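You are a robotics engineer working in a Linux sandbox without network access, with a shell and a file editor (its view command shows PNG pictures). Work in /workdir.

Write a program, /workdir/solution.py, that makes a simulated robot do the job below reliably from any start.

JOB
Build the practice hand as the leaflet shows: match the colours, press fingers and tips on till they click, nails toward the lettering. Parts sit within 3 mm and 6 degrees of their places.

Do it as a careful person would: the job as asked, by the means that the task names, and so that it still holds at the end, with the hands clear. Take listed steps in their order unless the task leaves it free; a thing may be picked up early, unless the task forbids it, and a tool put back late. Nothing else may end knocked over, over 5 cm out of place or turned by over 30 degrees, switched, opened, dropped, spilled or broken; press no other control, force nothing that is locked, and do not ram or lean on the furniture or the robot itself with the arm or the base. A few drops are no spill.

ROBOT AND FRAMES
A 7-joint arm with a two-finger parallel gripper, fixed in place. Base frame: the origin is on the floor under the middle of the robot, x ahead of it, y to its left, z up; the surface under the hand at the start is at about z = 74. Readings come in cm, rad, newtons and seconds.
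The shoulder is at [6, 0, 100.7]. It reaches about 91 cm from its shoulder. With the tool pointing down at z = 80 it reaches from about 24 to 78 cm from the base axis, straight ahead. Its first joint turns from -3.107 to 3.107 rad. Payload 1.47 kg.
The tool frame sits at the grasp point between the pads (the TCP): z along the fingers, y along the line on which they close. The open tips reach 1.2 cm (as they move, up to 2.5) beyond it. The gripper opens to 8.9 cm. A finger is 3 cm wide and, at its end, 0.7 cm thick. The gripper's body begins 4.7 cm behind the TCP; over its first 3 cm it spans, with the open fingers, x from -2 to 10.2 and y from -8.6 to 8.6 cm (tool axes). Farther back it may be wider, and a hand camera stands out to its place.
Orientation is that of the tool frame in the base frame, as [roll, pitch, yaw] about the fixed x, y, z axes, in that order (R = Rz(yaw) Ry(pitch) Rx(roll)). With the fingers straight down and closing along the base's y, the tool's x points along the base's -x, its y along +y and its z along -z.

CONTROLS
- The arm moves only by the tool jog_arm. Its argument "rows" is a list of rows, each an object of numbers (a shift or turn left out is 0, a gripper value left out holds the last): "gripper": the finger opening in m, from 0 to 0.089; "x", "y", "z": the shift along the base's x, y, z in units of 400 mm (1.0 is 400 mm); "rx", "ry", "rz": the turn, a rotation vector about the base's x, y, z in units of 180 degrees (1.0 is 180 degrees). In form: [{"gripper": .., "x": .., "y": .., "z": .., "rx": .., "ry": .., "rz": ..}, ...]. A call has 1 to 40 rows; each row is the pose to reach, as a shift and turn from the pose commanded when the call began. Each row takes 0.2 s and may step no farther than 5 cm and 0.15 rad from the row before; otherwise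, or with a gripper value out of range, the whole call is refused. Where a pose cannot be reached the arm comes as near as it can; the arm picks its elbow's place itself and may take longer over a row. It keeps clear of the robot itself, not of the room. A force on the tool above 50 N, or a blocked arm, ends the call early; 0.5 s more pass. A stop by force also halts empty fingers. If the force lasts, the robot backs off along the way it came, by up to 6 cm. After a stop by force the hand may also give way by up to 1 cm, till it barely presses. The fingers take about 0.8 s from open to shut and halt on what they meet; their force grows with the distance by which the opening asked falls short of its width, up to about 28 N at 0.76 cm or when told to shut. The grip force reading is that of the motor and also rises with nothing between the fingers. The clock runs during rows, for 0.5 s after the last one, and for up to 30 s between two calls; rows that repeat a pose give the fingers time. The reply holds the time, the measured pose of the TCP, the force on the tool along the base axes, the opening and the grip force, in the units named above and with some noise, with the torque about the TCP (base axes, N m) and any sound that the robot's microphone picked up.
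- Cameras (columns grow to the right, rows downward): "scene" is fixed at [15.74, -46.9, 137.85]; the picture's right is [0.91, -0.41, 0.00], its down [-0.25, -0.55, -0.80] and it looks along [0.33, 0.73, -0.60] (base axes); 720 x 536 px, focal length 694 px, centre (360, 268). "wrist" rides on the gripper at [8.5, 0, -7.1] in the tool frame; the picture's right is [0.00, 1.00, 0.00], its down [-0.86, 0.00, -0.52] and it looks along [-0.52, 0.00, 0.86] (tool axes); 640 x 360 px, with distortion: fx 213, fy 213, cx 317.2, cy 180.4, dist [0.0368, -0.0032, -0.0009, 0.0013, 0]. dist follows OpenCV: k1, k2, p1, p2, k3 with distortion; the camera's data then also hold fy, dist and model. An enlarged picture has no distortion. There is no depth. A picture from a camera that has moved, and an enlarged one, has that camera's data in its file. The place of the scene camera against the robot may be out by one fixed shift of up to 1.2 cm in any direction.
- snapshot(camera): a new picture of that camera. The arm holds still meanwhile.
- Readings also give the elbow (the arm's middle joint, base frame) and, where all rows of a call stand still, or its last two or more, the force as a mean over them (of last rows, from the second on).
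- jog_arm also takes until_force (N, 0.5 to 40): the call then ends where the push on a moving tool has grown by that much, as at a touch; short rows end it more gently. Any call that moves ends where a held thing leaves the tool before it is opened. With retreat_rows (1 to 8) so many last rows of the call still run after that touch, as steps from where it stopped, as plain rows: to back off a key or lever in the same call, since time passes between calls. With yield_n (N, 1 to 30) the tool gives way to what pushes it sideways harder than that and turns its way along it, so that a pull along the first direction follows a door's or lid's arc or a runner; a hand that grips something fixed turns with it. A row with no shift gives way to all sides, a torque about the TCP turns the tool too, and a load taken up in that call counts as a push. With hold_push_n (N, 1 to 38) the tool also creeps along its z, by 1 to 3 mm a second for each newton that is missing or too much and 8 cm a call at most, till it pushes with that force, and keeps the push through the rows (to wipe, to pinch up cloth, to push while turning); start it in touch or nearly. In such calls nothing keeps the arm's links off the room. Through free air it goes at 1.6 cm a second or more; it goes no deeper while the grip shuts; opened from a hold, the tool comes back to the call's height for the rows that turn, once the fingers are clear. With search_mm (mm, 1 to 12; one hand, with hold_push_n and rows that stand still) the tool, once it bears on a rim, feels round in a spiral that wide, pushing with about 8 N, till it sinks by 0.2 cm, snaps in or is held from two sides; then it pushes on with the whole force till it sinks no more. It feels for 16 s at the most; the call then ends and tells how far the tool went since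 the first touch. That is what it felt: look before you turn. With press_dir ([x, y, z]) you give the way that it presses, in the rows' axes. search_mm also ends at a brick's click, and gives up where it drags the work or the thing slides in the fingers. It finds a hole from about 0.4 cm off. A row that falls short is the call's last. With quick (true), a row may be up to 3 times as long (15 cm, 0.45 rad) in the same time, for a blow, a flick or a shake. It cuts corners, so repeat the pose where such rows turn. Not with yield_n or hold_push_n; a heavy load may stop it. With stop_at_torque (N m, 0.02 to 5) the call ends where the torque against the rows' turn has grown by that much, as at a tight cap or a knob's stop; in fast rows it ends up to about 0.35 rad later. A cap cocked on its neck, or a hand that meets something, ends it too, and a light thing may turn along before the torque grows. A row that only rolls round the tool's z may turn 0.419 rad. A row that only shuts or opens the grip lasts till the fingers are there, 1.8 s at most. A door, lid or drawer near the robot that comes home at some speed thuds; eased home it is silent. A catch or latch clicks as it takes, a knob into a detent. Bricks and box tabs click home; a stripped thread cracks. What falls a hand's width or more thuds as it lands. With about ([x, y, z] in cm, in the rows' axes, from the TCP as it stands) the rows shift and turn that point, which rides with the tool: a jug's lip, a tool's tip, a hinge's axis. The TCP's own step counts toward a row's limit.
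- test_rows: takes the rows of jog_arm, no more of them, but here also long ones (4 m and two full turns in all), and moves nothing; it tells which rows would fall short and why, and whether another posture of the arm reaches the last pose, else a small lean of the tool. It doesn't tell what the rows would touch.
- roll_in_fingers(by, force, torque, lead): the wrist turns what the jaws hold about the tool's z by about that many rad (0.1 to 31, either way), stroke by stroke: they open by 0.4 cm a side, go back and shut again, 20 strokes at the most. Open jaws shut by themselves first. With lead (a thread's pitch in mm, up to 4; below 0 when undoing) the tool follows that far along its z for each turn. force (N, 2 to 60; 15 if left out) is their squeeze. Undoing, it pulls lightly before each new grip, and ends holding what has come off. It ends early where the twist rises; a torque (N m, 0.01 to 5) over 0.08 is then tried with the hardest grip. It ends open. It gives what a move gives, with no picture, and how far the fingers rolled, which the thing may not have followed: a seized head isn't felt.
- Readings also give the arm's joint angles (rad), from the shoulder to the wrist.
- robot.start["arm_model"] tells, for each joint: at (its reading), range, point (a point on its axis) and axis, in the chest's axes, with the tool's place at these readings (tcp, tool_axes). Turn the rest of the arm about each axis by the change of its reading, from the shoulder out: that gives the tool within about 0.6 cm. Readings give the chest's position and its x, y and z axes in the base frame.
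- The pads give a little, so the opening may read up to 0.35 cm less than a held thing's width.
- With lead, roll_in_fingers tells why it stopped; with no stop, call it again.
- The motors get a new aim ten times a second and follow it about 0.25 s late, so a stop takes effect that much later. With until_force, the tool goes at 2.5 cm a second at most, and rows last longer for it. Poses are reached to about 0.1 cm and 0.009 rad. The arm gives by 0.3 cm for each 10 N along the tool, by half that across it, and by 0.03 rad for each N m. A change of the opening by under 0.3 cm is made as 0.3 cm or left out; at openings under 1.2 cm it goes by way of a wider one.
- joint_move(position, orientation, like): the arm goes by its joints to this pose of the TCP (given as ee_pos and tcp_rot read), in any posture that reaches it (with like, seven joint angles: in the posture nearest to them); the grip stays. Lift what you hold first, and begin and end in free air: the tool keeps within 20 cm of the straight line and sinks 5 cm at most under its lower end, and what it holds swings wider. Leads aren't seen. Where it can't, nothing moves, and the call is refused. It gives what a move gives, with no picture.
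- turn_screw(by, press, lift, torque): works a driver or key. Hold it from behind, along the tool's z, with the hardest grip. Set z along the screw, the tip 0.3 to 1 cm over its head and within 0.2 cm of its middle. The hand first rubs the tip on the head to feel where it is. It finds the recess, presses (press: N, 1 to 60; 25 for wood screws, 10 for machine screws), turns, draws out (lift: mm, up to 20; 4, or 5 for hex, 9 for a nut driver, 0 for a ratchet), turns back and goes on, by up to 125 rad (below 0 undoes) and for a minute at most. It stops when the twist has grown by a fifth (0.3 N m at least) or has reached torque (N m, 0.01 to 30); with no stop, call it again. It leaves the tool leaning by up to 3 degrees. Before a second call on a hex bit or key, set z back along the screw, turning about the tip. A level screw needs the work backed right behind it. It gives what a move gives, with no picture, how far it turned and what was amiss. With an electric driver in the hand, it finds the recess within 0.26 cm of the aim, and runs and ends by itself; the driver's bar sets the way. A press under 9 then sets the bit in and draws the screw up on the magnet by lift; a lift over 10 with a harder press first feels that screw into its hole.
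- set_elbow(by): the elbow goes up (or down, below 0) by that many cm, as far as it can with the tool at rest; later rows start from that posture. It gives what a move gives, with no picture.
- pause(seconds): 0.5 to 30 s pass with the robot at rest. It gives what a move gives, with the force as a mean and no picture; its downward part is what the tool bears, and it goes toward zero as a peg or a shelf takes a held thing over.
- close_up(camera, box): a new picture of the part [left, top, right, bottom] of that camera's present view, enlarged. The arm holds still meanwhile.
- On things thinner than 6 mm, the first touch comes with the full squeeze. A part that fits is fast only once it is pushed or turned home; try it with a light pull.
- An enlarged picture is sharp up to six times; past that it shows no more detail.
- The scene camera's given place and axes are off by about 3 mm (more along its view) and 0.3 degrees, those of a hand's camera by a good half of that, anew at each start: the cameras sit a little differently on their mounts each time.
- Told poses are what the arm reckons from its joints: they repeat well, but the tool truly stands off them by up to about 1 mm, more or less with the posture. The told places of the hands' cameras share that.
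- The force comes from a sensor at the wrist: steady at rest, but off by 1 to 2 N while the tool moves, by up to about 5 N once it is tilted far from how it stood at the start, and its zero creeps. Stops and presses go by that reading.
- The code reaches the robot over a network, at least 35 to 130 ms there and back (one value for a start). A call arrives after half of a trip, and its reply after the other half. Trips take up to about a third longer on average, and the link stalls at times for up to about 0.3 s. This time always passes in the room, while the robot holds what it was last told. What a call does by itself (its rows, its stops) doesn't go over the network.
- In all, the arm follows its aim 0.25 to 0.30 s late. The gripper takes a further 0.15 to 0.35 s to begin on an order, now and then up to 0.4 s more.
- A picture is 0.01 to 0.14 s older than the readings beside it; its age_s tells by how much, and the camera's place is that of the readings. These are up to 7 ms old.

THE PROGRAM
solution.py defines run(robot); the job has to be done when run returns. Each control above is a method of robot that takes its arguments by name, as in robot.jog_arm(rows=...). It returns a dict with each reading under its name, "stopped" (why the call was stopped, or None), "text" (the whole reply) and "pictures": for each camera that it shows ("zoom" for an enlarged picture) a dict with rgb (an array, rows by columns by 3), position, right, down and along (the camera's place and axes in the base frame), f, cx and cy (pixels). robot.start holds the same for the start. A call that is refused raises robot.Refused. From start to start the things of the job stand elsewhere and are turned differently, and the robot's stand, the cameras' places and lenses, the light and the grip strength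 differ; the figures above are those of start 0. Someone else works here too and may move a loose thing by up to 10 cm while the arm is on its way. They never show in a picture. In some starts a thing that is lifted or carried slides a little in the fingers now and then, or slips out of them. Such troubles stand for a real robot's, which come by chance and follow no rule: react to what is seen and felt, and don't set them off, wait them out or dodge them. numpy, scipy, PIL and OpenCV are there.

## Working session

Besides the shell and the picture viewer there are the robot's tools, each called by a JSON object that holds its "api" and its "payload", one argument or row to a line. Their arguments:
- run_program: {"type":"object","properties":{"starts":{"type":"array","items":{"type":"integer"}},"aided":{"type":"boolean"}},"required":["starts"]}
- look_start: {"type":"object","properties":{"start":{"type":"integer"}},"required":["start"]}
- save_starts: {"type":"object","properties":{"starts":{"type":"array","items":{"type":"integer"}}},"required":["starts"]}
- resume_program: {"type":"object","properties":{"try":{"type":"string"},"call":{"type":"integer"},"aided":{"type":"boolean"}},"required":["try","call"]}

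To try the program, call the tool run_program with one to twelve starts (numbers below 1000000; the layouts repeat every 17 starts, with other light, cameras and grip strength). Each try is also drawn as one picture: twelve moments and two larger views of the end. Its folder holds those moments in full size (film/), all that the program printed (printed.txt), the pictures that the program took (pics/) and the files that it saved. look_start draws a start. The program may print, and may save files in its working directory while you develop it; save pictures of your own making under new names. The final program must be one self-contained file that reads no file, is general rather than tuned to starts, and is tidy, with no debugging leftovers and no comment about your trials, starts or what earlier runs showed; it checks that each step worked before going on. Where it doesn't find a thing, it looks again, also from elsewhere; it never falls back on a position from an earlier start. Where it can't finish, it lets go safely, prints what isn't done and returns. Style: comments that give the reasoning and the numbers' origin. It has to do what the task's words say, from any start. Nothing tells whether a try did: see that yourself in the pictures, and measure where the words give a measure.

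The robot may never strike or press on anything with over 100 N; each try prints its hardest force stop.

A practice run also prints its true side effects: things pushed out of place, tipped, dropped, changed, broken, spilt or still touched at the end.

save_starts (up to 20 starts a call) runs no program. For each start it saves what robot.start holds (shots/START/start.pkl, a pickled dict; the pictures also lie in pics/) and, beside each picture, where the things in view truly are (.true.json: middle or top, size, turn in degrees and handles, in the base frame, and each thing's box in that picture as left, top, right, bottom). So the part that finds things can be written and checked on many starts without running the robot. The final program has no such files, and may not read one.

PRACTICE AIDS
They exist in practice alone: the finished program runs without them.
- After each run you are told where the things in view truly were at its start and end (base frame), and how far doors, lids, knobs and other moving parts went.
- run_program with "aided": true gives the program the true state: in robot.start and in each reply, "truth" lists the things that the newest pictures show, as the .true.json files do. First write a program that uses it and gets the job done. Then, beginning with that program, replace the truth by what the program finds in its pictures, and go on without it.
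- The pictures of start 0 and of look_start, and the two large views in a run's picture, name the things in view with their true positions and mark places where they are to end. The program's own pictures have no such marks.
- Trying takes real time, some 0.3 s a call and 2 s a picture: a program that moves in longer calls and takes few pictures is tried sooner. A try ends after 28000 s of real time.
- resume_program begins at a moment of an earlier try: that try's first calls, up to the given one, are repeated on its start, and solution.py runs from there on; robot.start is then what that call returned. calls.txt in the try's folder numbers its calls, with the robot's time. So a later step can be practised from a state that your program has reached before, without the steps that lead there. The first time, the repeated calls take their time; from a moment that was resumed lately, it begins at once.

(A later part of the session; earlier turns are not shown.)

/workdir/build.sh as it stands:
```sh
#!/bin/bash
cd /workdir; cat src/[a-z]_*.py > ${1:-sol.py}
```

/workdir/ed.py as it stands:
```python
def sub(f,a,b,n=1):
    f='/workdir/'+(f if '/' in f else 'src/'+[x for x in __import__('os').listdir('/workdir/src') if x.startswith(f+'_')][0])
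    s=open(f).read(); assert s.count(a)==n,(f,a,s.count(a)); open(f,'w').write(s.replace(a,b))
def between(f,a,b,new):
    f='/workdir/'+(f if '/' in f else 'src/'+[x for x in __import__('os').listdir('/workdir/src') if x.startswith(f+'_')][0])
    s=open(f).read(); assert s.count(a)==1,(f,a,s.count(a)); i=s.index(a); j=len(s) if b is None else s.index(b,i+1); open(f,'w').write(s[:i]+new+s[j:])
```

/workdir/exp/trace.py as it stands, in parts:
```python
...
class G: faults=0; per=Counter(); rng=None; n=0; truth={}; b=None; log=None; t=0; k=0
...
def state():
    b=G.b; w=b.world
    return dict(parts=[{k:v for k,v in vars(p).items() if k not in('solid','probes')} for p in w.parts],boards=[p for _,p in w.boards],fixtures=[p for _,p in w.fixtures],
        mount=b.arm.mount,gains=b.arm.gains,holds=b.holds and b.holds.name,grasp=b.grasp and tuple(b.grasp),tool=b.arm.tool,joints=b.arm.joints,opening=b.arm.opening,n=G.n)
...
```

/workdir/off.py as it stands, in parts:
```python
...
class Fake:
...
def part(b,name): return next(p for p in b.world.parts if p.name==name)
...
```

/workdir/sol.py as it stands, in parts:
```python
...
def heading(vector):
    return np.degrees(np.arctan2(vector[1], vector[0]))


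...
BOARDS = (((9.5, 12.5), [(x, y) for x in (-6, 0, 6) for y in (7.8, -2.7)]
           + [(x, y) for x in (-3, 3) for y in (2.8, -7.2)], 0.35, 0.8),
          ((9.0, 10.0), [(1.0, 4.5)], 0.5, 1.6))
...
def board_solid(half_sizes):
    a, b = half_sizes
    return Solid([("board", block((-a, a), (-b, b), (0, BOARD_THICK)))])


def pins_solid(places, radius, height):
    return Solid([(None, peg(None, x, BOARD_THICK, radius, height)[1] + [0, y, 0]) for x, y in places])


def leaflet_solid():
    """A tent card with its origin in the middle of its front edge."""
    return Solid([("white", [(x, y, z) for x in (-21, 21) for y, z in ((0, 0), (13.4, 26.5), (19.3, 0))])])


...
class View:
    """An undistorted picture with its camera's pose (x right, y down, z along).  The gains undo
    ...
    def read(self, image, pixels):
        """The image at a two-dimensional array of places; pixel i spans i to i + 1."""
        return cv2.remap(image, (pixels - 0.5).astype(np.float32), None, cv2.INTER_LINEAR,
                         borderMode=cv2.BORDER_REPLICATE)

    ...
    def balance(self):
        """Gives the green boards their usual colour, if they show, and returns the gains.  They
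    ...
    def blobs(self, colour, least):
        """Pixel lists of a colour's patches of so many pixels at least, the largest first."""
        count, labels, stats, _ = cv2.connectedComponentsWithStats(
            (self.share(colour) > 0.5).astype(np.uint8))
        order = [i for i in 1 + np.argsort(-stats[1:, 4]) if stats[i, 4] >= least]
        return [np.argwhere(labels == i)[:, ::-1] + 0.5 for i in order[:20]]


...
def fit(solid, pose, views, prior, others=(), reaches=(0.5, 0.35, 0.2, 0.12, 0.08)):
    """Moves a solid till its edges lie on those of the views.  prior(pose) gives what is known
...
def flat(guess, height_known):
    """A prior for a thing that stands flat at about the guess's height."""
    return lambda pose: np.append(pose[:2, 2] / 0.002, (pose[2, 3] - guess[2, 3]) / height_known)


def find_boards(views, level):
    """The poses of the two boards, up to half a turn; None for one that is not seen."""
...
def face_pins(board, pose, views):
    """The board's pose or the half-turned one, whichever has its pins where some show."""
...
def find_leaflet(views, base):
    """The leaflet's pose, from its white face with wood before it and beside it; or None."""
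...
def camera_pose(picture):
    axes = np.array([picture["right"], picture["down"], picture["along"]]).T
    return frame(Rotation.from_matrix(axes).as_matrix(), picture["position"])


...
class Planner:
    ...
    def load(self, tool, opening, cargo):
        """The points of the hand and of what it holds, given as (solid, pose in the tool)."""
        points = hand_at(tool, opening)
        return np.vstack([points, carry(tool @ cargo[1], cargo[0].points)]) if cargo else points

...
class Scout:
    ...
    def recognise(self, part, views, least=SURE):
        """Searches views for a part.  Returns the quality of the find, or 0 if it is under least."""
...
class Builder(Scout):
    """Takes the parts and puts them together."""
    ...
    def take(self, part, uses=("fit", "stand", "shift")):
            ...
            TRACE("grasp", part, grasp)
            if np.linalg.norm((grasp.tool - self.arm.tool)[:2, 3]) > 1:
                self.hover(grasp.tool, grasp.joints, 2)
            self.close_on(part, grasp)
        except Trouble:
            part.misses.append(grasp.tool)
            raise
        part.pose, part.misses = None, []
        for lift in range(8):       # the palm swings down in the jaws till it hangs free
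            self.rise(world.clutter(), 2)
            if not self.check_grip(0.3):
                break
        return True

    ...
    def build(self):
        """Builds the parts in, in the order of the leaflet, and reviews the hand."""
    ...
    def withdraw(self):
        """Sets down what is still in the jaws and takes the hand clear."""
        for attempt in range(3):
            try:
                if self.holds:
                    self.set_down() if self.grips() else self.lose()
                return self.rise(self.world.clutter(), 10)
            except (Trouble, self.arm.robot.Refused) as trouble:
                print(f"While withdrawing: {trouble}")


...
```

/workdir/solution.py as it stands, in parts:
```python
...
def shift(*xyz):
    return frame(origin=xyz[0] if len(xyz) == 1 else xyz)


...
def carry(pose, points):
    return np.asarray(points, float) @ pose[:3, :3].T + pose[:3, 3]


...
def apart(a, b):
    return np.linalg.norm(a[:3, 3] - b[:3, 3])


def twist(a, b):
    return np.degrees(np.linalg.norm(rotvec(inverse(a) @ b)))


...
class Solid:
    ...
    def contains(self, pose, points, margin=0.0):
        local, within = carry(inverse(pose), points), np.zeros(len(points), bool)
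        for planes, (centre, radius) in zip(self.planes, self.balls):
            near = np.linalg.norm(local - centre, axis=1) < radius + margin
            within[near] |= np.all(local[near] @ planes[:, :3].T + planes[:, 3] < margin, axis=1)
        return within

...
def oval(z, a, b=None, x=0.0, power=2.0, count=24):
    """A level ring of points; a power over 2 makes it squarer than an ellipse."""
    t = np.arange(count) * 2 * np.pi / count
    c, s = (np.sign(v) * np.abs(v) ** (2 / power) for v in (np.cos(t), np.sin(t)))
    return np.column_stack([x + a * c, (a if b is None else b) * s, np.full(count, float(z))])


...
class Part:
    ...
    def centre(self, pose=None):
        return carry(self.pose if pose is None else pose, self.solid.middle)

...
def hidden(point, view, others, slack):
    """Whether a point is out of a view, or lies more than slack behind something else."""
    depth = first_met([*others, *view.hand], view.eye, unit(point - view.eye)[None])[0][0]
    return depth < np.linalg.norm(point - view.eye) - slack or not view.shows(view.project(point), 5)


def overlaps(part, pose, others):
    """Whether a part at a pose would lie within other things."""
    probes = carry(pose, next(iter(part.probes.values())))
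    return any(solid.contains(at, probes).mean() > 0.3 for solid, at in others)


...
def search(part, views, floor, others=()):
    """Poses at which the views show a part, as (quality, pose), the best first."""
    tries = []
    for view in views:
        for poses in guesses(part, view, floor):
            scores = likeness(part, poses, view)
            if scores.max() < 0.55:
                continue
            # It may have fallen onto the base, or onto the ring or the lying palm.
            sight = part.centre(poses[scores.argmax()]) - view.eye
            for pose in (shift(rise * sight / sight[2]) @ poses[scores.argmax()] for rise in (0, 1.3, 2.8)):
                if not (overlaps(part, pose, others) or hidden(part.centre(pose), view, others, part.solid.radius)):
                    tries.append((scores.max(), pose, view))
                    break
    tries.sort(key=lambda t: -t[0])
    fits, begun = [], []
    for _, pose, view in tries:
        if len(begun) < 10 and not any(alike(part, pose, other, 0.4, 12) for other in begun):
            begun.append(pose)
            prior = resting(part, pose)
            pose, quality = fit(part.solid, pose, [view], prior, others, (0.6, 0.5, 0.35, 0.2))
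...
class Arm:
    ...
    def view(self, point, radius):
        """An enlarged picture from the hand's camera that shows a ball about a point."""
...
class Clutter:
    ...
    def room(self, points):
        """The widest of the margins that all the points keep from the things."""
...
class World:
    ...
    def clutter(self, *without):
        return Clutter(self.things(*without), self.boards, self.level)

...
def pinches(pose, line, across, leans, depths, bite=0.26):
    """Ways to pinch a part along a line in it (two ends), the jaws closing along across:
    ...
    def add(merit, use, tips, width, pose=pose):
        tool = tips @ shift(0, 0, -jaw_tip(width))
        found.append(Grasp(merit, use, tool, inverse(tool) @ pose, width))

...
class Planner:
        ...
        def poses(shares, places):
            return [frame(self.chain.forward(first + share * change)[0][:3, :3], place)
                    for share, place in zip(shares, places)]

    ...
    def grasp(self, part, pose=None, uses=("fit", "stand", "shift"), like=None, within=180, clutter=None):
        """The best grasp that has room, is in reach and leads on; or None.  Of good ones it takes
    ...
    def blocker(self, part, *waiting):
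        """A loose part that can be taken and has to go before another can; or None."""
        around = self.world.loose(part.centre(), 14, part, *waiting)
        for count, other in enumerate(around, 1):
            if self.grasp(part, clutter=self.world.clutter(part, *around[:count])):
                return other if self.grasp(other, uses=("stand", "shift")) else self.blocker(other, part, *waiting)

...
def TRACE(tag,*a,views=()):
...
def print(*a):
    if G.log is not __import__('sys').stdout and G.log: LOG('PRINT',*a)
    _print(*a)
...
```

```bash
cd /workdir && cat > final.sh <<'EOF'
#!/bin/bash
# final.sh: the program without tracing -> solution.py
cd /workdir; ./build.sh; grep -v 'TRACE(' sol.py > solution.py
python3 -c "import ast;ast.parse(open('solution.py').read())" && wc -l solution.py
python3 -m pyflakes solution.py 2>/dev/null
awk 'length>110{print FILENAME": "FNR": "length}' solution.py
EOF
chmod +x final.sh; ./final.sh; sleep 420; cat /tmp/bench_p_real.txt
```

```text
2382 solution.py
solution.py: 267: 111
solution.py: 696: 116
solution.py: 863: 113
solution.py: 1120: 113
solution.py: 1277: 117
solution.py: 1306: 111
solution.py: 1458: 114
solution.py: 1552: 111
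solution.py: 1563: 115
solution.py: 1573: 113
solution.py: 1577: 113
solution.py: 1647: 113
real 0 ok cpu 37 grasps 21 shifts 1 J1 0.81   | fit rows 163 hi 96 h*r 1607 cm 437 | stand rows 211 hi 8 h*r 536 cm 159 | shift rows 10 hi 1 h*r 37 cm 24
real 1 ok cpu 54 grasps 25 shifts 3 J1 1.80   | fit rows 268 hi 110 h*r 2153 cm 550 | stand rows 271 hi 3 h*r 612 cm 176 | shift rows 44 hi 13 h*r 178 cm 83
real 2 ok cpu 44 grasps 23 shifts 2 J1 0.92   | fit rows 203 hi 88 h*r 1673 cm 495 | stand rows 229 hi 0 h*r 523 cm 166 | shift rows 13 hi 0 h*r 37 cm 31
real 3 ok cpu 65 grasps 26 shifts 4 J1 1.38   | fit rows 261 hi 101 h*r 1977 cm 517 | stand rows 248 hi 0 h*r 537 cm 184 | shift rows 31 hi 0 h*r 69 cm 80
real 4 ok cpu 58 grasps 25 shifts 3 J1 1.67   | fit rows 218 hi 98 h*r 1863 cm 522 | stand rows 243 hi 5 h*r 590 cm 196 | shift rows 22 hi 0 h*r 40 cm 42
real 5 ok cpu 43 grasps 23 shifts 1 J1 1.66   | fit rows 183 hi 107 h*r 1804 cm 377 | stand rows 272 hi 0 h*r 694 cm 232 | shift rows 0 hi 0 h*r 0 cm 0
real 6 ok cpu 45 grasps 24 shifts 2 J1 1.54   | fit rows 199 hi 89 h*r 1708 cm 511 | stand rows 244 hi 22 h*r 745 cm 219 | shift rows 9 hi 0 h*r 19 cm 21
real 7 ok cpu 43 grasps 22 shifts 1 J1 1.63   | fit rows 193 hi 97 h*r 1732 cm 494 | stand rows 228 hi 2 h*r 527 cm 180 | shift rows 5 hi 0 h*r 4 cm 9
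real 8 ok cpu 50 grasps 24 shifts 2 J1 1.75   | fit rows 190 hi 102 h*r 1784 cm 493 | stand rows 226 hi 0 h*r 513 cm 171 | shift rows 9 hi 0 h*r 19 cm 22
real 9 ok cpu 41 grasps 22 shifts 0 J1 1.84   | fit rows 242 hi 102 h*r 1978 cm 532 | stand rows 235 hi 9 h*r 597 cm 172 | shift rows 0 hi 0 h*r 0 cm 0
real 10 ok cpu 60 grasps 25 shifts 3 J1 0.96   | fit rows 214 hi 100 h*r 1886 cm 541 | stand rows 259 hi 15 h*r 705 cm 192 | shift rows 24 hi 0 h*r 32 cm 41
real 11 ok cpu 56 grasps 25 shifts 3 J1 0.89   | fit rows 182 hi 92 h*r 1653 cm 454 | stand rows 249 hi 40 h*r 835 cm 200 | shift rows 23 hi 0 h*r 45 cm 58
real 12 ok cpu 49 grasps 23 shifts 2 J1 1.67   | fit rows 260 hi 94 h*r 1879 cm 545 | stand rows 253 hi 2 h*r 526 cm 164 | shift rows 20 hi 0 h*r 36 cm 46
real 13 ok cpu 79 grasps 31 shifts 8 J1 1.68   | fit rows 292 hi 105 h*r 2033 cm 497 | stand rows 241 hi 0 h*r 468 cm 118 | shift rows 70 hi 0 h*r 133 cm 137
real 14 ok cpu 61 grasps 26 shifts 4 J1 1.70   | fit rows 205 hi 92 h*r 1767 cm 514 | stand rows 244 hi 0 h*r 482 cm 165 | shift rows 36 hi 0 h*r 65 cm 66
```

```bash
cd /workdir && cat /tmp/bench_p_real.txt | tail -4; pgrep -af bench_ ; awk 'length>110{print FILENAME": "FNR": "$0}' src/*.py | grep -v TRACE
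```

```text
real 13 ok cpu 79 grasps 31 shifts 8 J1 1.68   | fit rows 292 hi 105 h*r 2033 cm 497 | stand rows 241 hi 0 h*r 468 cm 118 | shift rows 70 hi 0 h*r 133 cm 137
real 14 ok cpu 61 grasps 26 shifts 4 J1 1.70   | fit rows 205 hi 92 h*r 1767 cm 514 | stand rows 244 hi 0 h*r 482 cm 165 | shift rows 36 hi 0 h*r 65 cm 66
real 16 ok cpu 40 grasps 21 shifts 1 J1 1.81   | fit rows 279 hi 100 h*r 2059 cm 513 | stand rows 194 hi 0 h*r 414 cm 174 | shift rows 0 hi 0 h*r 0 cm 0
real 15 ok cpu 61 grasps 27 shifts 5 J1 1.48   | fit rows 212 hi 94 h*r 1760 cm 527 | stand rows 235 hi 0 h*r 489 cm 143 | shift rows 26 hi 0 h*r 51 cm 61
src/b_shapes.py: 184:         pieces.append(("black" if half > 1 else None, [(x * sign, side * (opening / 2 + y), z) for x, z in edge
src/d_find.py: 157:                 if not (overlaps(part, pose, others) or hidden(part.centre(pose), view, others, part.solid.radius)):
src/e_arm.py: 58:             wish[[0, 2]] = -np.array([3 * max(0, joints[0] - self.MAST + 0.2), 0.4 * joints[2]]) * (attempt < 12)
src/g_room.py: 131:         corners = np.vstack([carry(pose, solid.points) + more for solid, pose in self.boards for more in around])
src/h_plan.py: 64:             for tips, lean, covered in pinches(level, (-0.3 * X, 0.3 * X), pose[:3, 2], (0, 15, 30, 45), (0.6, 0.8)):
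src/h_plan.py: 93:                         add(merit + covered - 0.02 * lean - 0.3 * off + 0.14 * (5.8 - width), use, tips, width)
src/h_plan.py: 245:             track = np.column_stack([np.interp(np.linspace(0, marks[-1], int(marks[-1]) + 2)[1:-1], marks, column)
src/h_plan.py: 339:                 missed = sum(twist(miss, grasp.tool) < 4 and apart(miss, grasp.tool) < 0.45 for miss in misses)
src/h_plan.py: 350:                 return other if self.grasp(other, uses=("stand", "shift")) else self.blocker(other, part, *waiting)
src/h_plan.py: 360:             return sum(solid.contains(pose, body + way + 0.3 * Z).sum() for solid, pose in things + world.boards)
src/h_plan.py: 364:             room = np.linalg.norm(points[:, None, :2] - around[:, :2], axis=2) - (around[:, 2] - world.level) / 3
src/h_plan.py: 434:                 room = min(clutter.room(place + 2.1 * Z + oval(0, r, count=16)) for r in (0, radius, radius + 1))
```

```bash
cd /workdir && cp -r src src_bak7 && cat > /tmp/e1.py <<'EOF'
from ed import *
sub('b','''        pieces.append(("black" if half > 1 else None, [(x * sign, side * (opening / 2 + y), z) for x, z in edge
                                 for sign in (-1, 1) for y in (inner, outer)]))
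''','''        corners = [(x * sign, side * (opening / 2 + y), z)
                   for x, z in edge for sign in (-1, 1) for y in (inner, outer)]
        pieces.append(("black" if half > 1 else None, corners))
''')
sub('d','''            sight = part.centre(poses[scores.argmax()]) - view.eye
            for pose in (shift(rise * sight / sight[2]) @ poses[scores.argmax()] for rise in (0, 1.3, 2.8)):
                if not (overlaps(part, pose, others) or hidden(part.centre(pose), view, others, part.solid.radius)):
''','''            best = poses[scores.argmax()]
            sight = part.centre(best) - view.eye
            for pose in (shift(rise * sight / sight[2]) @ best for rise in (0, 1.3, 2.8)):
                if not (overlaps(part, pose, others)
                        or hidden(part.centre(pose), view, others, part.solid.radius)):
''')
sub('e','''            wish[[0, 2]] = -np.array([3 * max(0, joints[0] - self.MAST + 0.2), 0.4 * joints[2]]) * (attempt < 12)
''','''            if attempt < 12:
                wish[[0, 2]] = -3 * max(0, joints[0] - self.MAST + 0.2), -0.4 * joints[2]
''')
sub('g','''        corners = np.vstack([carry(pose, solid.points) + more for solid, pose in self.boards for more in around])
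''','''        corners = np.vstack([carry(pose, solid.points) + more
                             for solid, pose in self.boards for more in around])
''')
sub('h','''            for tips, lean, covered in pinches(level, (-0.3 * X, 0.3 * X), pose[:3, 2], (0, 15, 30, 45), (0.6, 0.8)):
''','''            for tips, lean, covered in pinches(level, (-0.3 * X, 0.3 * X), pose[:3, 2],
                                               (0, 15, 30, 45), (0.6, 0.8)):
''')
sub('h','''                        add(merit + covered - 0.02 * lean - 0.3 * off + 0.14 * (5.8 - width), use, tips, width)
''','''                        add(merit + covered - 0.02 * lean - 0.3 * off + 0.14 * (5.8 - width),
                            use, tips, width)
''')
sub('h','''            track = np.column_stack([np.interp(np.linspace(0, marks[-1], int(marks[-1]) + 2)[1:-1], marks, column)
                                     for column in track.T])
''','''            even = np.linspace(0, marks[-1], int(marks[-1]) + 2)[1:-1]
            track = np.column_stack([np.interp(even, marks, column) for column in track.T])
''')
sub('h','''                missed = sum(twist(miss, grasp.tool) < 4 and apart(miss, grasp.tool) < 0.45 for miss in misses)
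''','''                missed = sum(twist(miss, grasp.tool) < 4 and apart(miss, grasp.tool) < 0.45
                             for miss in misses)
''')
sub('h','''                return other if self.grasp(other, uses=("stand", "shift")) else self.blocker(other, part, *waiting)
''','''                free = self.grasp(other, uses=("stand", "shift"))
                return other if free else self.blocker(other, part, *waiting)
''')
sub('h','''            return sum(solid.contains(pose, body + way + 0.3 * Z).sum() for solid, pose in things + world.boards)
''','''            return sum(solid.contains(pose, body + way + 0.3 * Z).sum()
                       for solid, pose in things + world.boards)
''')
sub('h','''            room = np.linalg.norm(points[:, None, :2] - around[:, :2], axis=2) - (around[:, 2] - world.level) / 3
''','''            room = (np.linalg.norm(points[:, None, :2] - around[:, :2], axis=2)
                    - (around[:, 2] - world.level) / 3)
''')
sub('h','''                room = min(clutter.room(place + 2.1 * Z + oval(0, r, count=16)) for r in (0, radius, radius + 1))
''','''                room = min(clutter.room(place + oval(2.1, r, count=16)) for r in (0, radius, radius + 1))
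''')
EOF
./x /tmp/e1.py && ./final.sh && python3 - <<'EOF'
import ast,re,sys
src=open('/workdir/solution.py').read(); t=ast.parse(src)
# unused names
defs=[n.name for n in ast.walk(t) if isinstance(n,(ast.FunctionDef,ast.ClassDef))]
for d in set(defs):
    if len(re.findall(r'\b'+d+r'\b',src))<2: print('unused def',d)
for f in ast.walk(t):
    if isinstance(f,ast.FunctionDef):
        st={n.id for n in ast.walk(f) if isinstance(n,ast.Name) and isinstance(n.ctx,ast.Store)}|{a.arg for a in f.args.args}
        ld={n.id for n in ast.walk(f) if isinstance(n,ast.Name) and isinstance(n.ctx,ast.Load)}
        u=st-ld-{'_','self'}
        if u: print(f.name,u)
for n in t.body:
    if isinstance(n,ast.Assign):
        for x in ast.walk(n.targets[0]):
            if isinstance(x,ast.Name) and len(re.findall(r'\b'+x.id+r'\b',src))<2: print('unused const',x.id)
EOF
```

```text
2393 solution.py
blobs {'count'}
take {'lift'}
withdraw {'attempt'}
```

```bash
cd /workdir && cat > /tmp/e2.py <<'EOF'
from ed import *
sub('c','count, labels, stats, _ = cv2.connectedComponentsWithStats(','_, labels, stats, _ = cv2.connectedComponentsWithStats(')
sub('j','for lift in range(8):       #','for _ in range(8):          #')
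sub('j','for attempt in range(3):\n            try:','for _ in range(3):\n            try:')
EOF
./x /tmp/e2.py && ./final.sh
```

```text
2393 solution.py
```

{"api": "run_program", "payload": {
  "starts": [300,301,302,303,304,305,306,307,308,309]
}}

```text
start 300: the simulator could not run this start; take another

start 301: the program ran to its end; ended at 724 s after 481 calls; force stops 0; side effects: none; picture: runs/039_start301/film.png
truly, at the start (base frame, cm): hand base middle [13.8, 55.1, 76.7], turned 83.0 degrees; wrist ring middle [-0.9, 61.3, 75.5], turned -55.0 degrees; plastic palm middle [-0.6, 75.4, 79.8], turned -35.0 degrees; plastic thumb middle [37.9, 37.9, 75.8], turned 168.0 degrees; red nailed fingertip middle [24.6, 40.1, 76.6], turned -45.0 degrees; orange pegged finger middle [38.2, 25.4, 74.9], turned -88.0 degrees; orange nailed fingertip middle [34.5, 51.6, 75.6], turned -47.0 degrees; green pegged finger middle [27.7, 31.6, 75.7], turned 65.0 degrees; green nailed fingertip middle [42.9, 34.4, 74.8], turned 25.0 degrees; blue pegged finger middle [44.5, 40.8, 75.5], turned 24.0 degrees; blue nailed fingertip middle [34.2, 59.6, 74.9], turned 93.0 degrees; purple pegged finger middle [50.0, 40.0, 74.8], turned -176.0 degrees; purple nailed fingertip middle [40.3, 31.9, 74.7], turned 34.0 degrees; parts board middle [31.8, 43.1, 74.8], turned -45.0 degrees
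truly, at the end (base frame, cm): hand base middle [13.8, 55.1, 76.7], turned 83.0 degrees; wrist ring middle [13.8, 55.0, 76.5], turned -96.0 degrees; plastic palm middle [13.6, 53.7, 82.2], turned 83.0 degrees; plastic thumb middle [13.0, 48.9, 84.5], turned -21.0 degrees; red nailed fingertip middle [13.1, 48.9, 86.8], turned 82.0 degrees; orange pegged finger middle [13.4, 51.8, 88.9], turned -8.0 degrees; orange nailed fingertip middle [34.6, 51.5, 75.7], turned -46.0 degrees; green pegged finger middle [13.6, 54.0, 89.5], turned -177.0 degrees; green nailed fingertip middle [42.9, 34.4, 74.8], turned 25.0 degrees; blue pegged finger middle [13.9, 56.1, 89.1], turned -141.0 degrees; blue nailed fingertip middle [34.2, 59.6, 74.9], turned 93.0 degrees; purple pegged finger middle [50.0, 40.0, 74.8], turned -176.0 degrees; purple nailed fingertip middle [40.3, 31.9, 74.7], turned 34.0 degrees; parts board middle [31.8, 43.1, 74.8], turned -45.0 degrees; practice hand leaflet middle [37.2, 76.5, 87.3], turned -45.0 degrees
Trying again: no way to take the purple finger
Trying again: no way to take the purple finger
Giving up: no way to take the purple finger
Not done: purple finger, orange tip, green tip, blue tip, purple tip

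start 302: the simulator could not run this start; take another

start 303: the simulator could not run this start; take another

start 304: the simulator could not run this start; take another

start 305: the program ran to its end; ended at 1060 s after 806 calls; force stops 0; side effects: none; picture: runs/039_start305/film.png
truly, at the start (base frame, cm): hand base middle [18.1, 61.5, 76.7], turned 89.0 degrees; wrist ring middle [1.2, 70.1, 75.5], turned 160.0 degrees; plastic palm middle [-3.7, 78.1, 79.8], turned 66.0 degrees; plastic thumb middle [32.1, 40.1, 75.8], turned -136.0 degrees; red nailed fingertip middle [24.6, 40.1, 76.6], turned -45.0 degrees; orange pegged finger middle [39.3, 39.4, 75.7], turned -140.0 degrees; orange nailed fingertip middle [45.3, 38.7, 74.8], turned 139.0 degrees; green pegged finger middle [22.7, 28.6, 74.9], turned 29.0 degrees; green nailed fingertip middle [28.8, 35.9, 76.6], turned -45.0 degrees; blue pegged finger middle [40.0, 30.4, 74.9], turned -9.0 degrees; blue nailed fingertip middle [30.2, 53.8, 75.6], turned -57.0 degrees; purple pegged finger middle [35.5, 50.4, 75.6], turned 53.0 degrees; purple nailed fingertip middle [28.5, 45.1, 75.5], turned -89.0 degrees; parts board middle [31.8, 43.1, 74.8], turned -45.0 degrees; parts board middle [0.4, 74.6, 75.2], turned -45.0 degrees; practice hand leaflet middle [33.7, 80.7, 87.3], turned -45.0 degrees
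truly, at the end (base frame, cm): hand base middle [18.1, 61.5, 76.7], turned 89.0 degrees; wrist ring middle [18.1, 61.5, 76.5], turned 88.0 degrees; plastic palm middle [18.1, 60.1, 82.2], turned 89.0 degrees; plastic thumb middle [18.0, 55.3, 84.5], turned -32.0 degrees; red nailed fingertip middle [18.0, 55.3, 86.8], turned 86.0 degrees; orange pegged finger middle [18.0, 58.2, 89.0], turned 164.0 degrees; orange nailed fingertip middle [18.1, 58.2, 92.4], turned 89.0 degrees; green pegged finger middle [18.1, 60.4, 89.5], turned 151.0 degrees; green nailed fingertip middle [18.1, 60.4, 93.4], turned 90.0 degrees; blue pegged finger middle [18.1, 62.6, 89.1], turned -46.0 degrees; blue nailed fingertip middle [18.2, 62.6, 92.7], turned 87.0 degrees; purple pegged finger middle [18.2, 64.8, 88.2], turned 93.0 degrees; purple nailed fingertip middle [18.2, 64.8, 90.9], turned 88.0 degrees; practice hand leaflet middle [33.7, 80.7, 87.3], turned -45.0 degrees; parts board middle [0.4, 74.6, 75.2], turned -45.0 degrees; parts board middle [31.8, 43.1, 74.8], turned -45.0 degrees
Trying again: stopped in row 1: the arm was blocked (arm near the robot's body); the commanded pose is now the measured one
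The hand is built.

start 306: the program ran to its end; ended at 1089 s after 824 calls; force stops 0; side effects: none; picture: runs/039_start306/film.png
truly, at the start (base frame, cm): hand base middle [44.6, 25.9, 76.7], turned -130.0 degrees; wrist ring middle [55.6, 42.6, 75.5], turned 13.0 degrees; plastic palm middle [54.2, 54.1, 79.8], turned -83.0 degrees; plastic thumb middle [52.5, 1.3, 75.8], turned -45.0 degrees; red nailed fingertip middle [48.2, -0.4, 75.7], turned 47.0 degrees; orange pegged finger middle [39.0, 1.1, 75.7], turned 152.0 degrees; orange nailed fingertip middle [49.1, -5.4, 75.6], turned -12.0 degrees; green pegged finger middle [54.8, 7.4, 75.7], turned -150.0 degrees; green nailed fingertip middle [50.5, -11.1, 74.9], turned 48.0 degrees; blue pegged finger middle [55.8, -3.0, 77.7], turned -90.0 degrees; blue nailed fingertip middle [42.8, 11.9, 75.6], turned 88.0 degrees; purple pegged finger middle [50.8, 6.0, 76.7], turned -90.0 degrees; purple nailed fingertip middle [55.1, -13.2, 74.7], turned 38.0 degrees; parts board middle [48.0, 3.0, 74.8], turned -90.0 degrees; practice hand leaflet middle [74.7, 16.5, 87.3], turned -83.0 degrees
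truly, at the end (base frame, cm): hand base middle [44.6, 25.9, 76.7], turned -130.0 degrees; wrist ring middle [44.6, 25.9, 76.5], turned 50.0 degrees; plastic palm middle [45.6, 26.9, 82.2], turned -130.0 degrees; plastic thumb middle [48.7, 30.6, 84.5], turned 120.0 degrees; red nailed fingertip middle [48.7, 30.6, 86.8], turned -130.0 degrees; orange pegged finger middle [46.8, 28.4, 88.9], turned 149.0 degrees; orange nailed fingertip middle [46.8, 28.4, 92.2], turned -129.0 degrees; green pegged finger middle [45.4, 26.7, 89.5], turned 147.0 degrees; green nailed fingertip middle [45.4, 26.7, 93.4], turned -130.0 degrees; blue pegged finger middle [44.0, 25.0, 89.1], turned -40.0 degrees; blue nailed fingertip middle [43.9, 25.1, 92.7], turned -130.0 degrees; purple pegged finger middle [42.5, 23.4, 88.3], turned -48.0 degrees; purple nailed fingertip middle [42.5, 23.4, 91.0], turned -132.0 degrees; parts board middle [48.0, 47.5, 75.2], turned -90.0 degrees; practice hand leaflet middle [74.7, 16.5, 87.3], turned -83.0 degrees; parts board middle [48.0, 3.0, 74.8], turned -90.0 degrees
The hand is built.

start 307: the simulator could not run this start; take another

start 308: the simulator could not run this start; take another

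start 309: the simulator could not run this start; take another
```

```bash
cd /workdir && ls runs | tail -15; ls runs/039_start301 runs/039_start30* | head -60; free -m; df -h /workdir /tmp; du -sh runs
```

```text
035_start228
035_start231
036_start221
037_start231
038_start210
039_start300
039_start301
039_start302
039_start303
039_start304
039_start305
039_start306
039_start307
039_start308
039_start309
runs/039_start300:
pics
printed.txt
solution.py

runs/039_start301:
calls.txt
film
film.png
pics
printed.txt
solution.py

runs/039_start301:
calls.txt
film
film.png
pics
printed.txt
solution.py

runs/039_start302:
pics
printed.txt
solution.py

runs/039_start303:
pics
printed.txt
solution.py

runs/039_start304:
pics
printed.txt
solution.py

runs/039_start305:
calls.txt
film
film.png
pics
printed.txt
solution.py

runs/039_start306:
calls.txt
film
film.png
pics
printed.txt
solution.py

runs/039_start307:
pics
printed.txt
solution.py

runs/039_start308:
pics
printed.txt
               total        used        free      shared  buff/cache   available
Mem:            3984         367        3570          13         298        3617
Swap:              0           0           0
Filesystem      Size  Used Avail Use% Mounted on
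/dev/vda        252G  7.6G   74G  10% /
/dev/vda        252G  7.6G   74G  10% /
6.0G	runs
```

View /workdir/runs/039_start301/film.png

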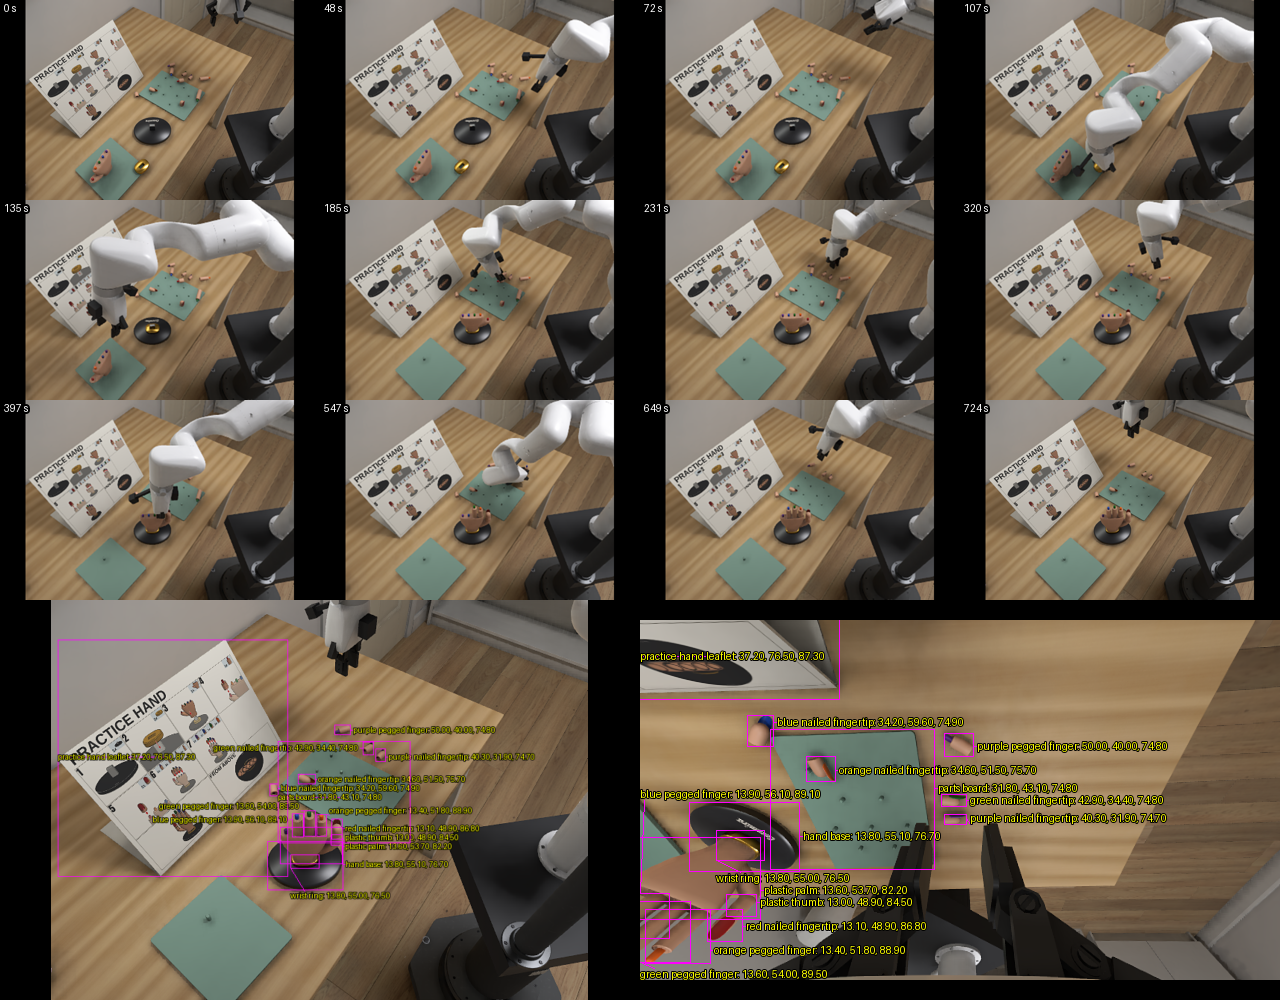

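```bash
cd /workdir && for s in 300 301 302 303 304 305 306 307 308 309; do echo "$s pics $(ls runs/039_start$s/pics | wc -l) last $(ls -t --time-style=full-iso -l runs/039_start$s/pics | sed -n 2p | awk '{print $7,$9}') printed: $(cat runs/039_start$s/printed.txt | head -3)"; done; tail -12 runs/039_start301/calls.txt; ls -l --time-style=full-iso runs/039_start30*/printed.txt
```

```text
300 pics 52 last 00:00:00.000000000 000_scene.json printed: 
301 pics 342 last 00:00:00.000000000 000_scene.json printed: Trying again: no way to take the purple finger
Trying again: no way to take the purple finger
Giving up: no way to take the purple finger
302 pics 52 last 00:00:00.000000000 000_scene.json printed: 
303 pics 52 last 00:00:00.000000000 000_scene.json printed: 
304 pics 52 last 00:00:00.000000000 000_scene.json printed: 
305 pics 536 last 00:00:00.000000000 000_scene.json printed: Trying again: stopped in row 1: the arm was blocked (arm near the robot's body); the commanded pose is now the measured one
The hand is built.
306 pics 552 last 00:00:00.000000000 000_scene.json printed: The hand is built.
307 pics 52 last 00:00:00.000000000 000_scene.json printed: 
308 pics 52 last 00:00:00.000000000 000_scene.json printed: 
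309 pics 52 last 00:00:00.000000000 000_scene.json printed: 
470 654.8 s close_up
471 686.1 s jog_arm
472 687.5 s pause
473 687.7 s close_up
474 688.0 s close_up
475 688.3 s close_up
476 689.7 s jog_arm
477 690.9 s pause
478 691.1 s close_up
479 691.5 s close_up
480 691.7 s close_up
481 723.6 s jog_arm
-rw-r--r-- 1 agent agent   0 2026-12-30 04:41:18.207272438 +0000 runs/039_start300/printed.txt
-rw-r--r-- 1 agent agent 207 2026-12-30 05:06:04.316687395 +0000 runs/039_start301/printed.txt
-rw-r--r-- 1 agent agent   0 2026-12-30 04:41:06.536615791 +0000 runs/039_start302/printed.txt
-rw-r--r-- 1 agent agent   0 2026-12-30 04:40:56.365398022 +0000 runs/039_start303/printed.txt
-rw-r--r-- 1 agent agent   0 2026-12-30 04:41:07.035880302 +0000 runs/039_start304/printed.txt
-rw-r--r-- 1 agent agent 143 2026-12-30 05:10:24.612699838 +0000 runs/039_start305/printed.txt
-rw-r--r-- 1 agent agent  19 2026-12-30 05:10:46.632700891 +0000 runs/039_start306/printed.txt
-rw-r--r-- 1 agent agent   0 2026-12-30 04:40:55.798232526 +0000 runs/039_start307/printed.txt
-rw-r--r-- 1 agent agent   0 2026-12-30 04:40:55.972615286 +0000 runs/039_start308/printed.txt
-rw-r--r-- 1 agent agent   0 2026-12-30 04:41:07.568639856 +0000 runs/039_start309/printed.txt
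```

```bash
cd /workdir && for s in 300 301 302 303 304 305 306 307 308 309; do echo "$s $(stat -c '%z' runs/039_start$s/pics/002_zoom.png | cut -c12-19) $(stat -c '%z' runs/039_start$s/pics/048_zoom.png| cut -c12-19) $(stat -c '%z' runs/039_start$s | cut -c12-19) next: $(ls runs/039_start$s/pics | sed -n 53p)  $(stat -c '%z' runs/039_start$s/pics/$(ls runs/039_start$s/pics | sed -n 53p) | cut -c12-19)"; done; sed -n 44,56p runs/039_start301/calls.txt; uptime; for s in 204 205 206; do  echo "$s $(stat -c '%z' runs/034_start$s/pics/002_zoom.png | cut -c12-19) $(stat -c '%z' runs/034_start$s/pics/$(ls runs/034_start$s/pics | sed -n 52p)| cut -c12-19)  $(stat -c '%z' runs/034_start$s/pics/$(ls runs/034_start$s/pics | sed -n 53p)| cut -c12-19)"; done
```

```text
300 04:41:20 04:41:48 04:41:18 next:   04:41:48
301 04:40:57  05:06:19 next: 049_zoom.json  04:51:42
302 04:41:07  04:41:06 next:   04:41:29
303 04:40:57  04:40:56 next:   04:41:22
304 04:41:08  04:41:07 next:   04:41:32
305 04:41:08  05:10:51 next: 049_zoom.json  04:51:51
306 04:41:18 04:51:41 05:11:12 next: 051_zoom.json  04:51:53
307 04:40:58  04:40:55 next:   04:41:23
308 04:40:57 04:41:23 04:40:55 next:   04:41:23
309 04:41:09  04:41:07 next:   04:41:32
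44 43.7 s close_up
45 48.1 s jog_arm
46 49.4 s pause
47 49.7 s close_up
48 52.5 s jog_arm
49 54.3 s jog_arm
50 55.5 s pause
51 55.8 s close_up
52 56.0 s close_up
53 56.3 s close_up
54 56.6 s close_up
55 56.9 s close_up
56 60.2 s jog_arm
 05:12:20 up 11:37,  0 users,  load average: 0.11, 0.78, 4.25
204 02:34:15 02:34:45  02:35:26
205 02:34:04 02:34:35  02:35:26
206 02:34:07 02:34:37  02:35:24stat: cannot statx 'runs/039_start301/pics/048_zoom.png': No such file or directory
stat: cannot statx 'runs/039_start302/pics/048_zoom.png': No such file or directory
stat: cannot statx 'runs/039_start303/pics/048_zoom.png': No such file or directory
stat: cannot statx 'runs/039_start304/pics/048_zoom.png': No such file or directory
stat: cannot statx 'runs/039_start305/pics/048_zoom.png': No such file or directory
stat: cannot statx 'runs/039_start307/pics/048_zoom.png': No such file or directory
stat: cannot statx 'runs/039_start309/pics/048_zoom.png': No such file or directory
```

{"api": "save_starts", "payload": {
  "starts": [301]
}}

```text
shots/301: start.pkl, pics/000_scene.true.json, pics/000_wrist.true.json
```

```bash
cd /workdir && ls runs/039_start301/pics/*.png | xargs -n1 basename | tr '\n' ' ' | cut -c1-700; echo; ls runs/039_start301/pics/*.png | xargs -n1 basename | tail -22 | tr '\n' ' '; cat runs/039_start301/pics/002_zoom.json; sed -n 440,470p runs/039_start301/calls.txt | tr '\n' ';'; cat mont.py
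```

```text
000_scene.png 000_wrist.png 002_zoom.png 007_zoom.png 010_zoom.png 014_zoom.png 017_zoom.png 018_zoom.png 019_zoom.png 020_zoom.png 021_zoom.png 025_zoom.png 026_zoom.png 027_zoom.png 028_zoom.png 029_zoom.png 034_zoom.png 035_zoom.png 036_zoom.png 037_zoom.png 038_zoom.png 041_zoom.png 042_zoom.png 043_zoom.png 044_zoom.png 045_zoom.png 049_zoom.png 053_zoom.png 058_zoom.png 059_zoom.png 060_zoom.png 061_zoom.png 062_zoom.png 066_zoom.png 071_zoom.png 078_zoom.png 079_zoom.png 080_zoom.png 081_zoom.png 082_zoom.png 087_zoom.png 088_zoom.png 092_zoom.png 093_zoom.png 094_zoom.png 100_zoom.png 107_zoom.png 112_zoom.png 113_zoom.png 122_zoom.png 123_zoom.png 126_zoom.png 127_zoom.png 133_zoom.

484_zoom.png 485_zoom.png 495_zoom.png 496_zoom.png 501_zoom.png 502_zoom.png 503_zoom.png 506_zoom.png 507_zoom.png 508_zoom.png 512_zoom.png 513_zoom.png 514_zoom.png 517_zoom.png 518_zoom.png 519_zoom.png 523_zoom.png 524_zoom.png 525_zoom.png 528_zoom.png 529_zoom.png 530_zoom.png {"position": [32.52, 21.49, 112.13], "right": [0.0012, 1.0, 0.0011], "down": [0.8556, -0.0017, 0.5175], "along": [0.5175, 0.0003, -0.8556], "f": 217.0, "cx": 318.9, "cy": 179.1, "age_s": 0.049}440 589.2 s pause;441 591.5 s jog_arm;442 593.3 s jog_arm;443 595.1 s jog_arm;444 597.5 s jog_arm;445 599.3 s jog_arm;446 600.9 s jog_arm;447 602.1 s pause;448 602.3 s close_up;449 602.6 s close_up;450 608.1 s jog_arm;451 611.1 s jog_arm;452 612.3 s pause;453 612.5 s close_up;454 612.8 s close_up;455 614.2 s close_up;456 615.5 s jog_arm;457 616.7 s pause;458 616.9 s close_up;459 617.2 s close_up;460 617.5 s close_up;461 648.7 s jog_arm;462 650.2 s pause;463 650.4 s close_up;464 650.8 s close_up;465 651.1 s close_up;466 652.7 s jog_arm;467 653.9 s pause;468 654.2 s close_up;469 654.5 s close_up;470 654.8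 s close_up;import sys,cv2,numpy as np
def mont(files,out,cols=3,scale=1.0,label=True):
    ims=[cv2.imread(f) if isinstance(f,str) else f for f in files]
    H=max(i.shape[0] for i in ims);W=max(i.shape[1] for i in ims)
    t=[]
    for f,i in zip(files,ims):
        c=np.zeros((H,W,3),np.uint8);c[:i.shape[0],:i.shape[1]]=i
        if scale!=1: c=cv2.resize(c,None,fx=scale,fy=scale,interpolation=cv2.INTER_AREA if scale<1 else cv2.INTER_CUBIC)
        if label and isinstance(f,str): cv2.putText(c,f.split('/')[-1][:-4],(4,14),0,0.5,(0,255,255),1)
        t.append(c)
    while len(t)%cols: t.append(np.zeros_like(t[0]))
    cv2.imwrite(out,np.vstack([np.hstack(t[i:i+cols]) for i in range(0,len(t),cols)]))
if __name__=='__main__':
    mont(sys.argv[4:],sys.argv[1],int(sys.argv[2]),float(sys.argv[3]))
```

```bash
cd /workdir && P=runs/039_start301/pics; python3 mont.py view/a.png 3 0.66 $P/501_zoom.png $P/502_zoom.png $P/503_zoom.png $P/506_zoom.png $P/507_zoom.png $P/508_zoom.png $P/523_zoom.png $P/524_zoom.png $P/525_zoom.png $P/528_zoom.png $P/529_zoom.png $P/530_zoom.png; cp shots/301/start.pkl runs/039_start301/start.pkl
cat > /tmp/r1.py <<'EOF'
exec(open('/workdir/off.py').read())
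import resource,json
def rss(): return resource.getrusage(resource.RUSAGE_SELF).ru_maxrss//1024
print('rss0',rss())
G.log=sys.stdout
b=Builder(Fake('039_start301')); w=b.world
def V(n):
    f=f'/workdir/runs/039_start301/pics/{n:03d}_zoom'; j=json.load(open(f+'.json')); j['rgb']=cv2.imread(f+'.png')[:,:,::-1].copy()
    return View(j,camera_pose(j),b.arm.gains)
wide=[V(7)]; b.arm.gains=b.arm.gains*wide[0].balance(); print(b.arm.gains)
boards=find_boards(wide,74.0); print([None if p is None else (p[:3,3],heading(p[:3,0])) for p in boards])
wide+=[V(n) for n in (17,25,34,41)]
tiles=[V(n) for n in (14,18,19,20,21,26,27,28,29,35,36,37,38,42,43,44,45)]
for board, pose in zip(BOARDS, boards):
    solid = board_solid(board[0])
    pose = face_pins(board, fit(solid, pose, tiles, flat(pose, 0.05))[0], tiles)
    w.boards.append((solid, pose)); w.fixtures.append((pins_solid(*board[1:]), pose)); print(pose[:3,3],heading(pose[:3,0]))
b.recognise(w.base,tiles+wide)
L=find_leaflet(wide,w.base.pose); print('leaflet',carry(L,leaflet_solid().middle),heading(L[:3,0]))
w.fixtures.append((leaflet_solid(),L))
for p in sorted(w.parts[1:],key=lambda p:p.kind=='tip'):
    b.recognise(p,tiles,b.CLEAR); print(p.name,None if p.pose is None else p.centre())
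print('rss',rss(),time.process_time())
pickle.dump(state(),open('/tmp/st301.pkl','wb'))
EOF
./build.sh; ./x /tmp/r1.py 2>&1 | grep -v '^0 t0 recog' | sed 's/^0 t0 //'
```

```text
rss0 78
[1.23 1.13 1.08]
[(array([32.09, 42.94, 73.99]), np.float64(135.0267756733011)), (array([ 0.33, 73.18, 73.98]), np.float64(130.31797104859922))]
[31.85 43.16 74.04] -45.16818750423535
[ 0.42 73.   74.03] -50.20289674908677
lettering 0.28735718
leaflet [37.47 76.69 87.38] -45.20500464481746
ring [-0.85 61.38 75.59]
palm [-0.56 75.5  79.94]
red finger [37.94 37.95 75.95]
orange finger None
green finger [27.69 31.67 75.83]
blue finger [44.53 40.79 75.55]
purple finger [49.94 39.97 74.89]
red tip [24.57 40.2  76.65]
orange tip [34.58 51.64 75.84]
green tip None
blue tip [34.3  59.57 75.08]
purple tip [49.71 39.86 74.95]
rss 437 11.384405241
```

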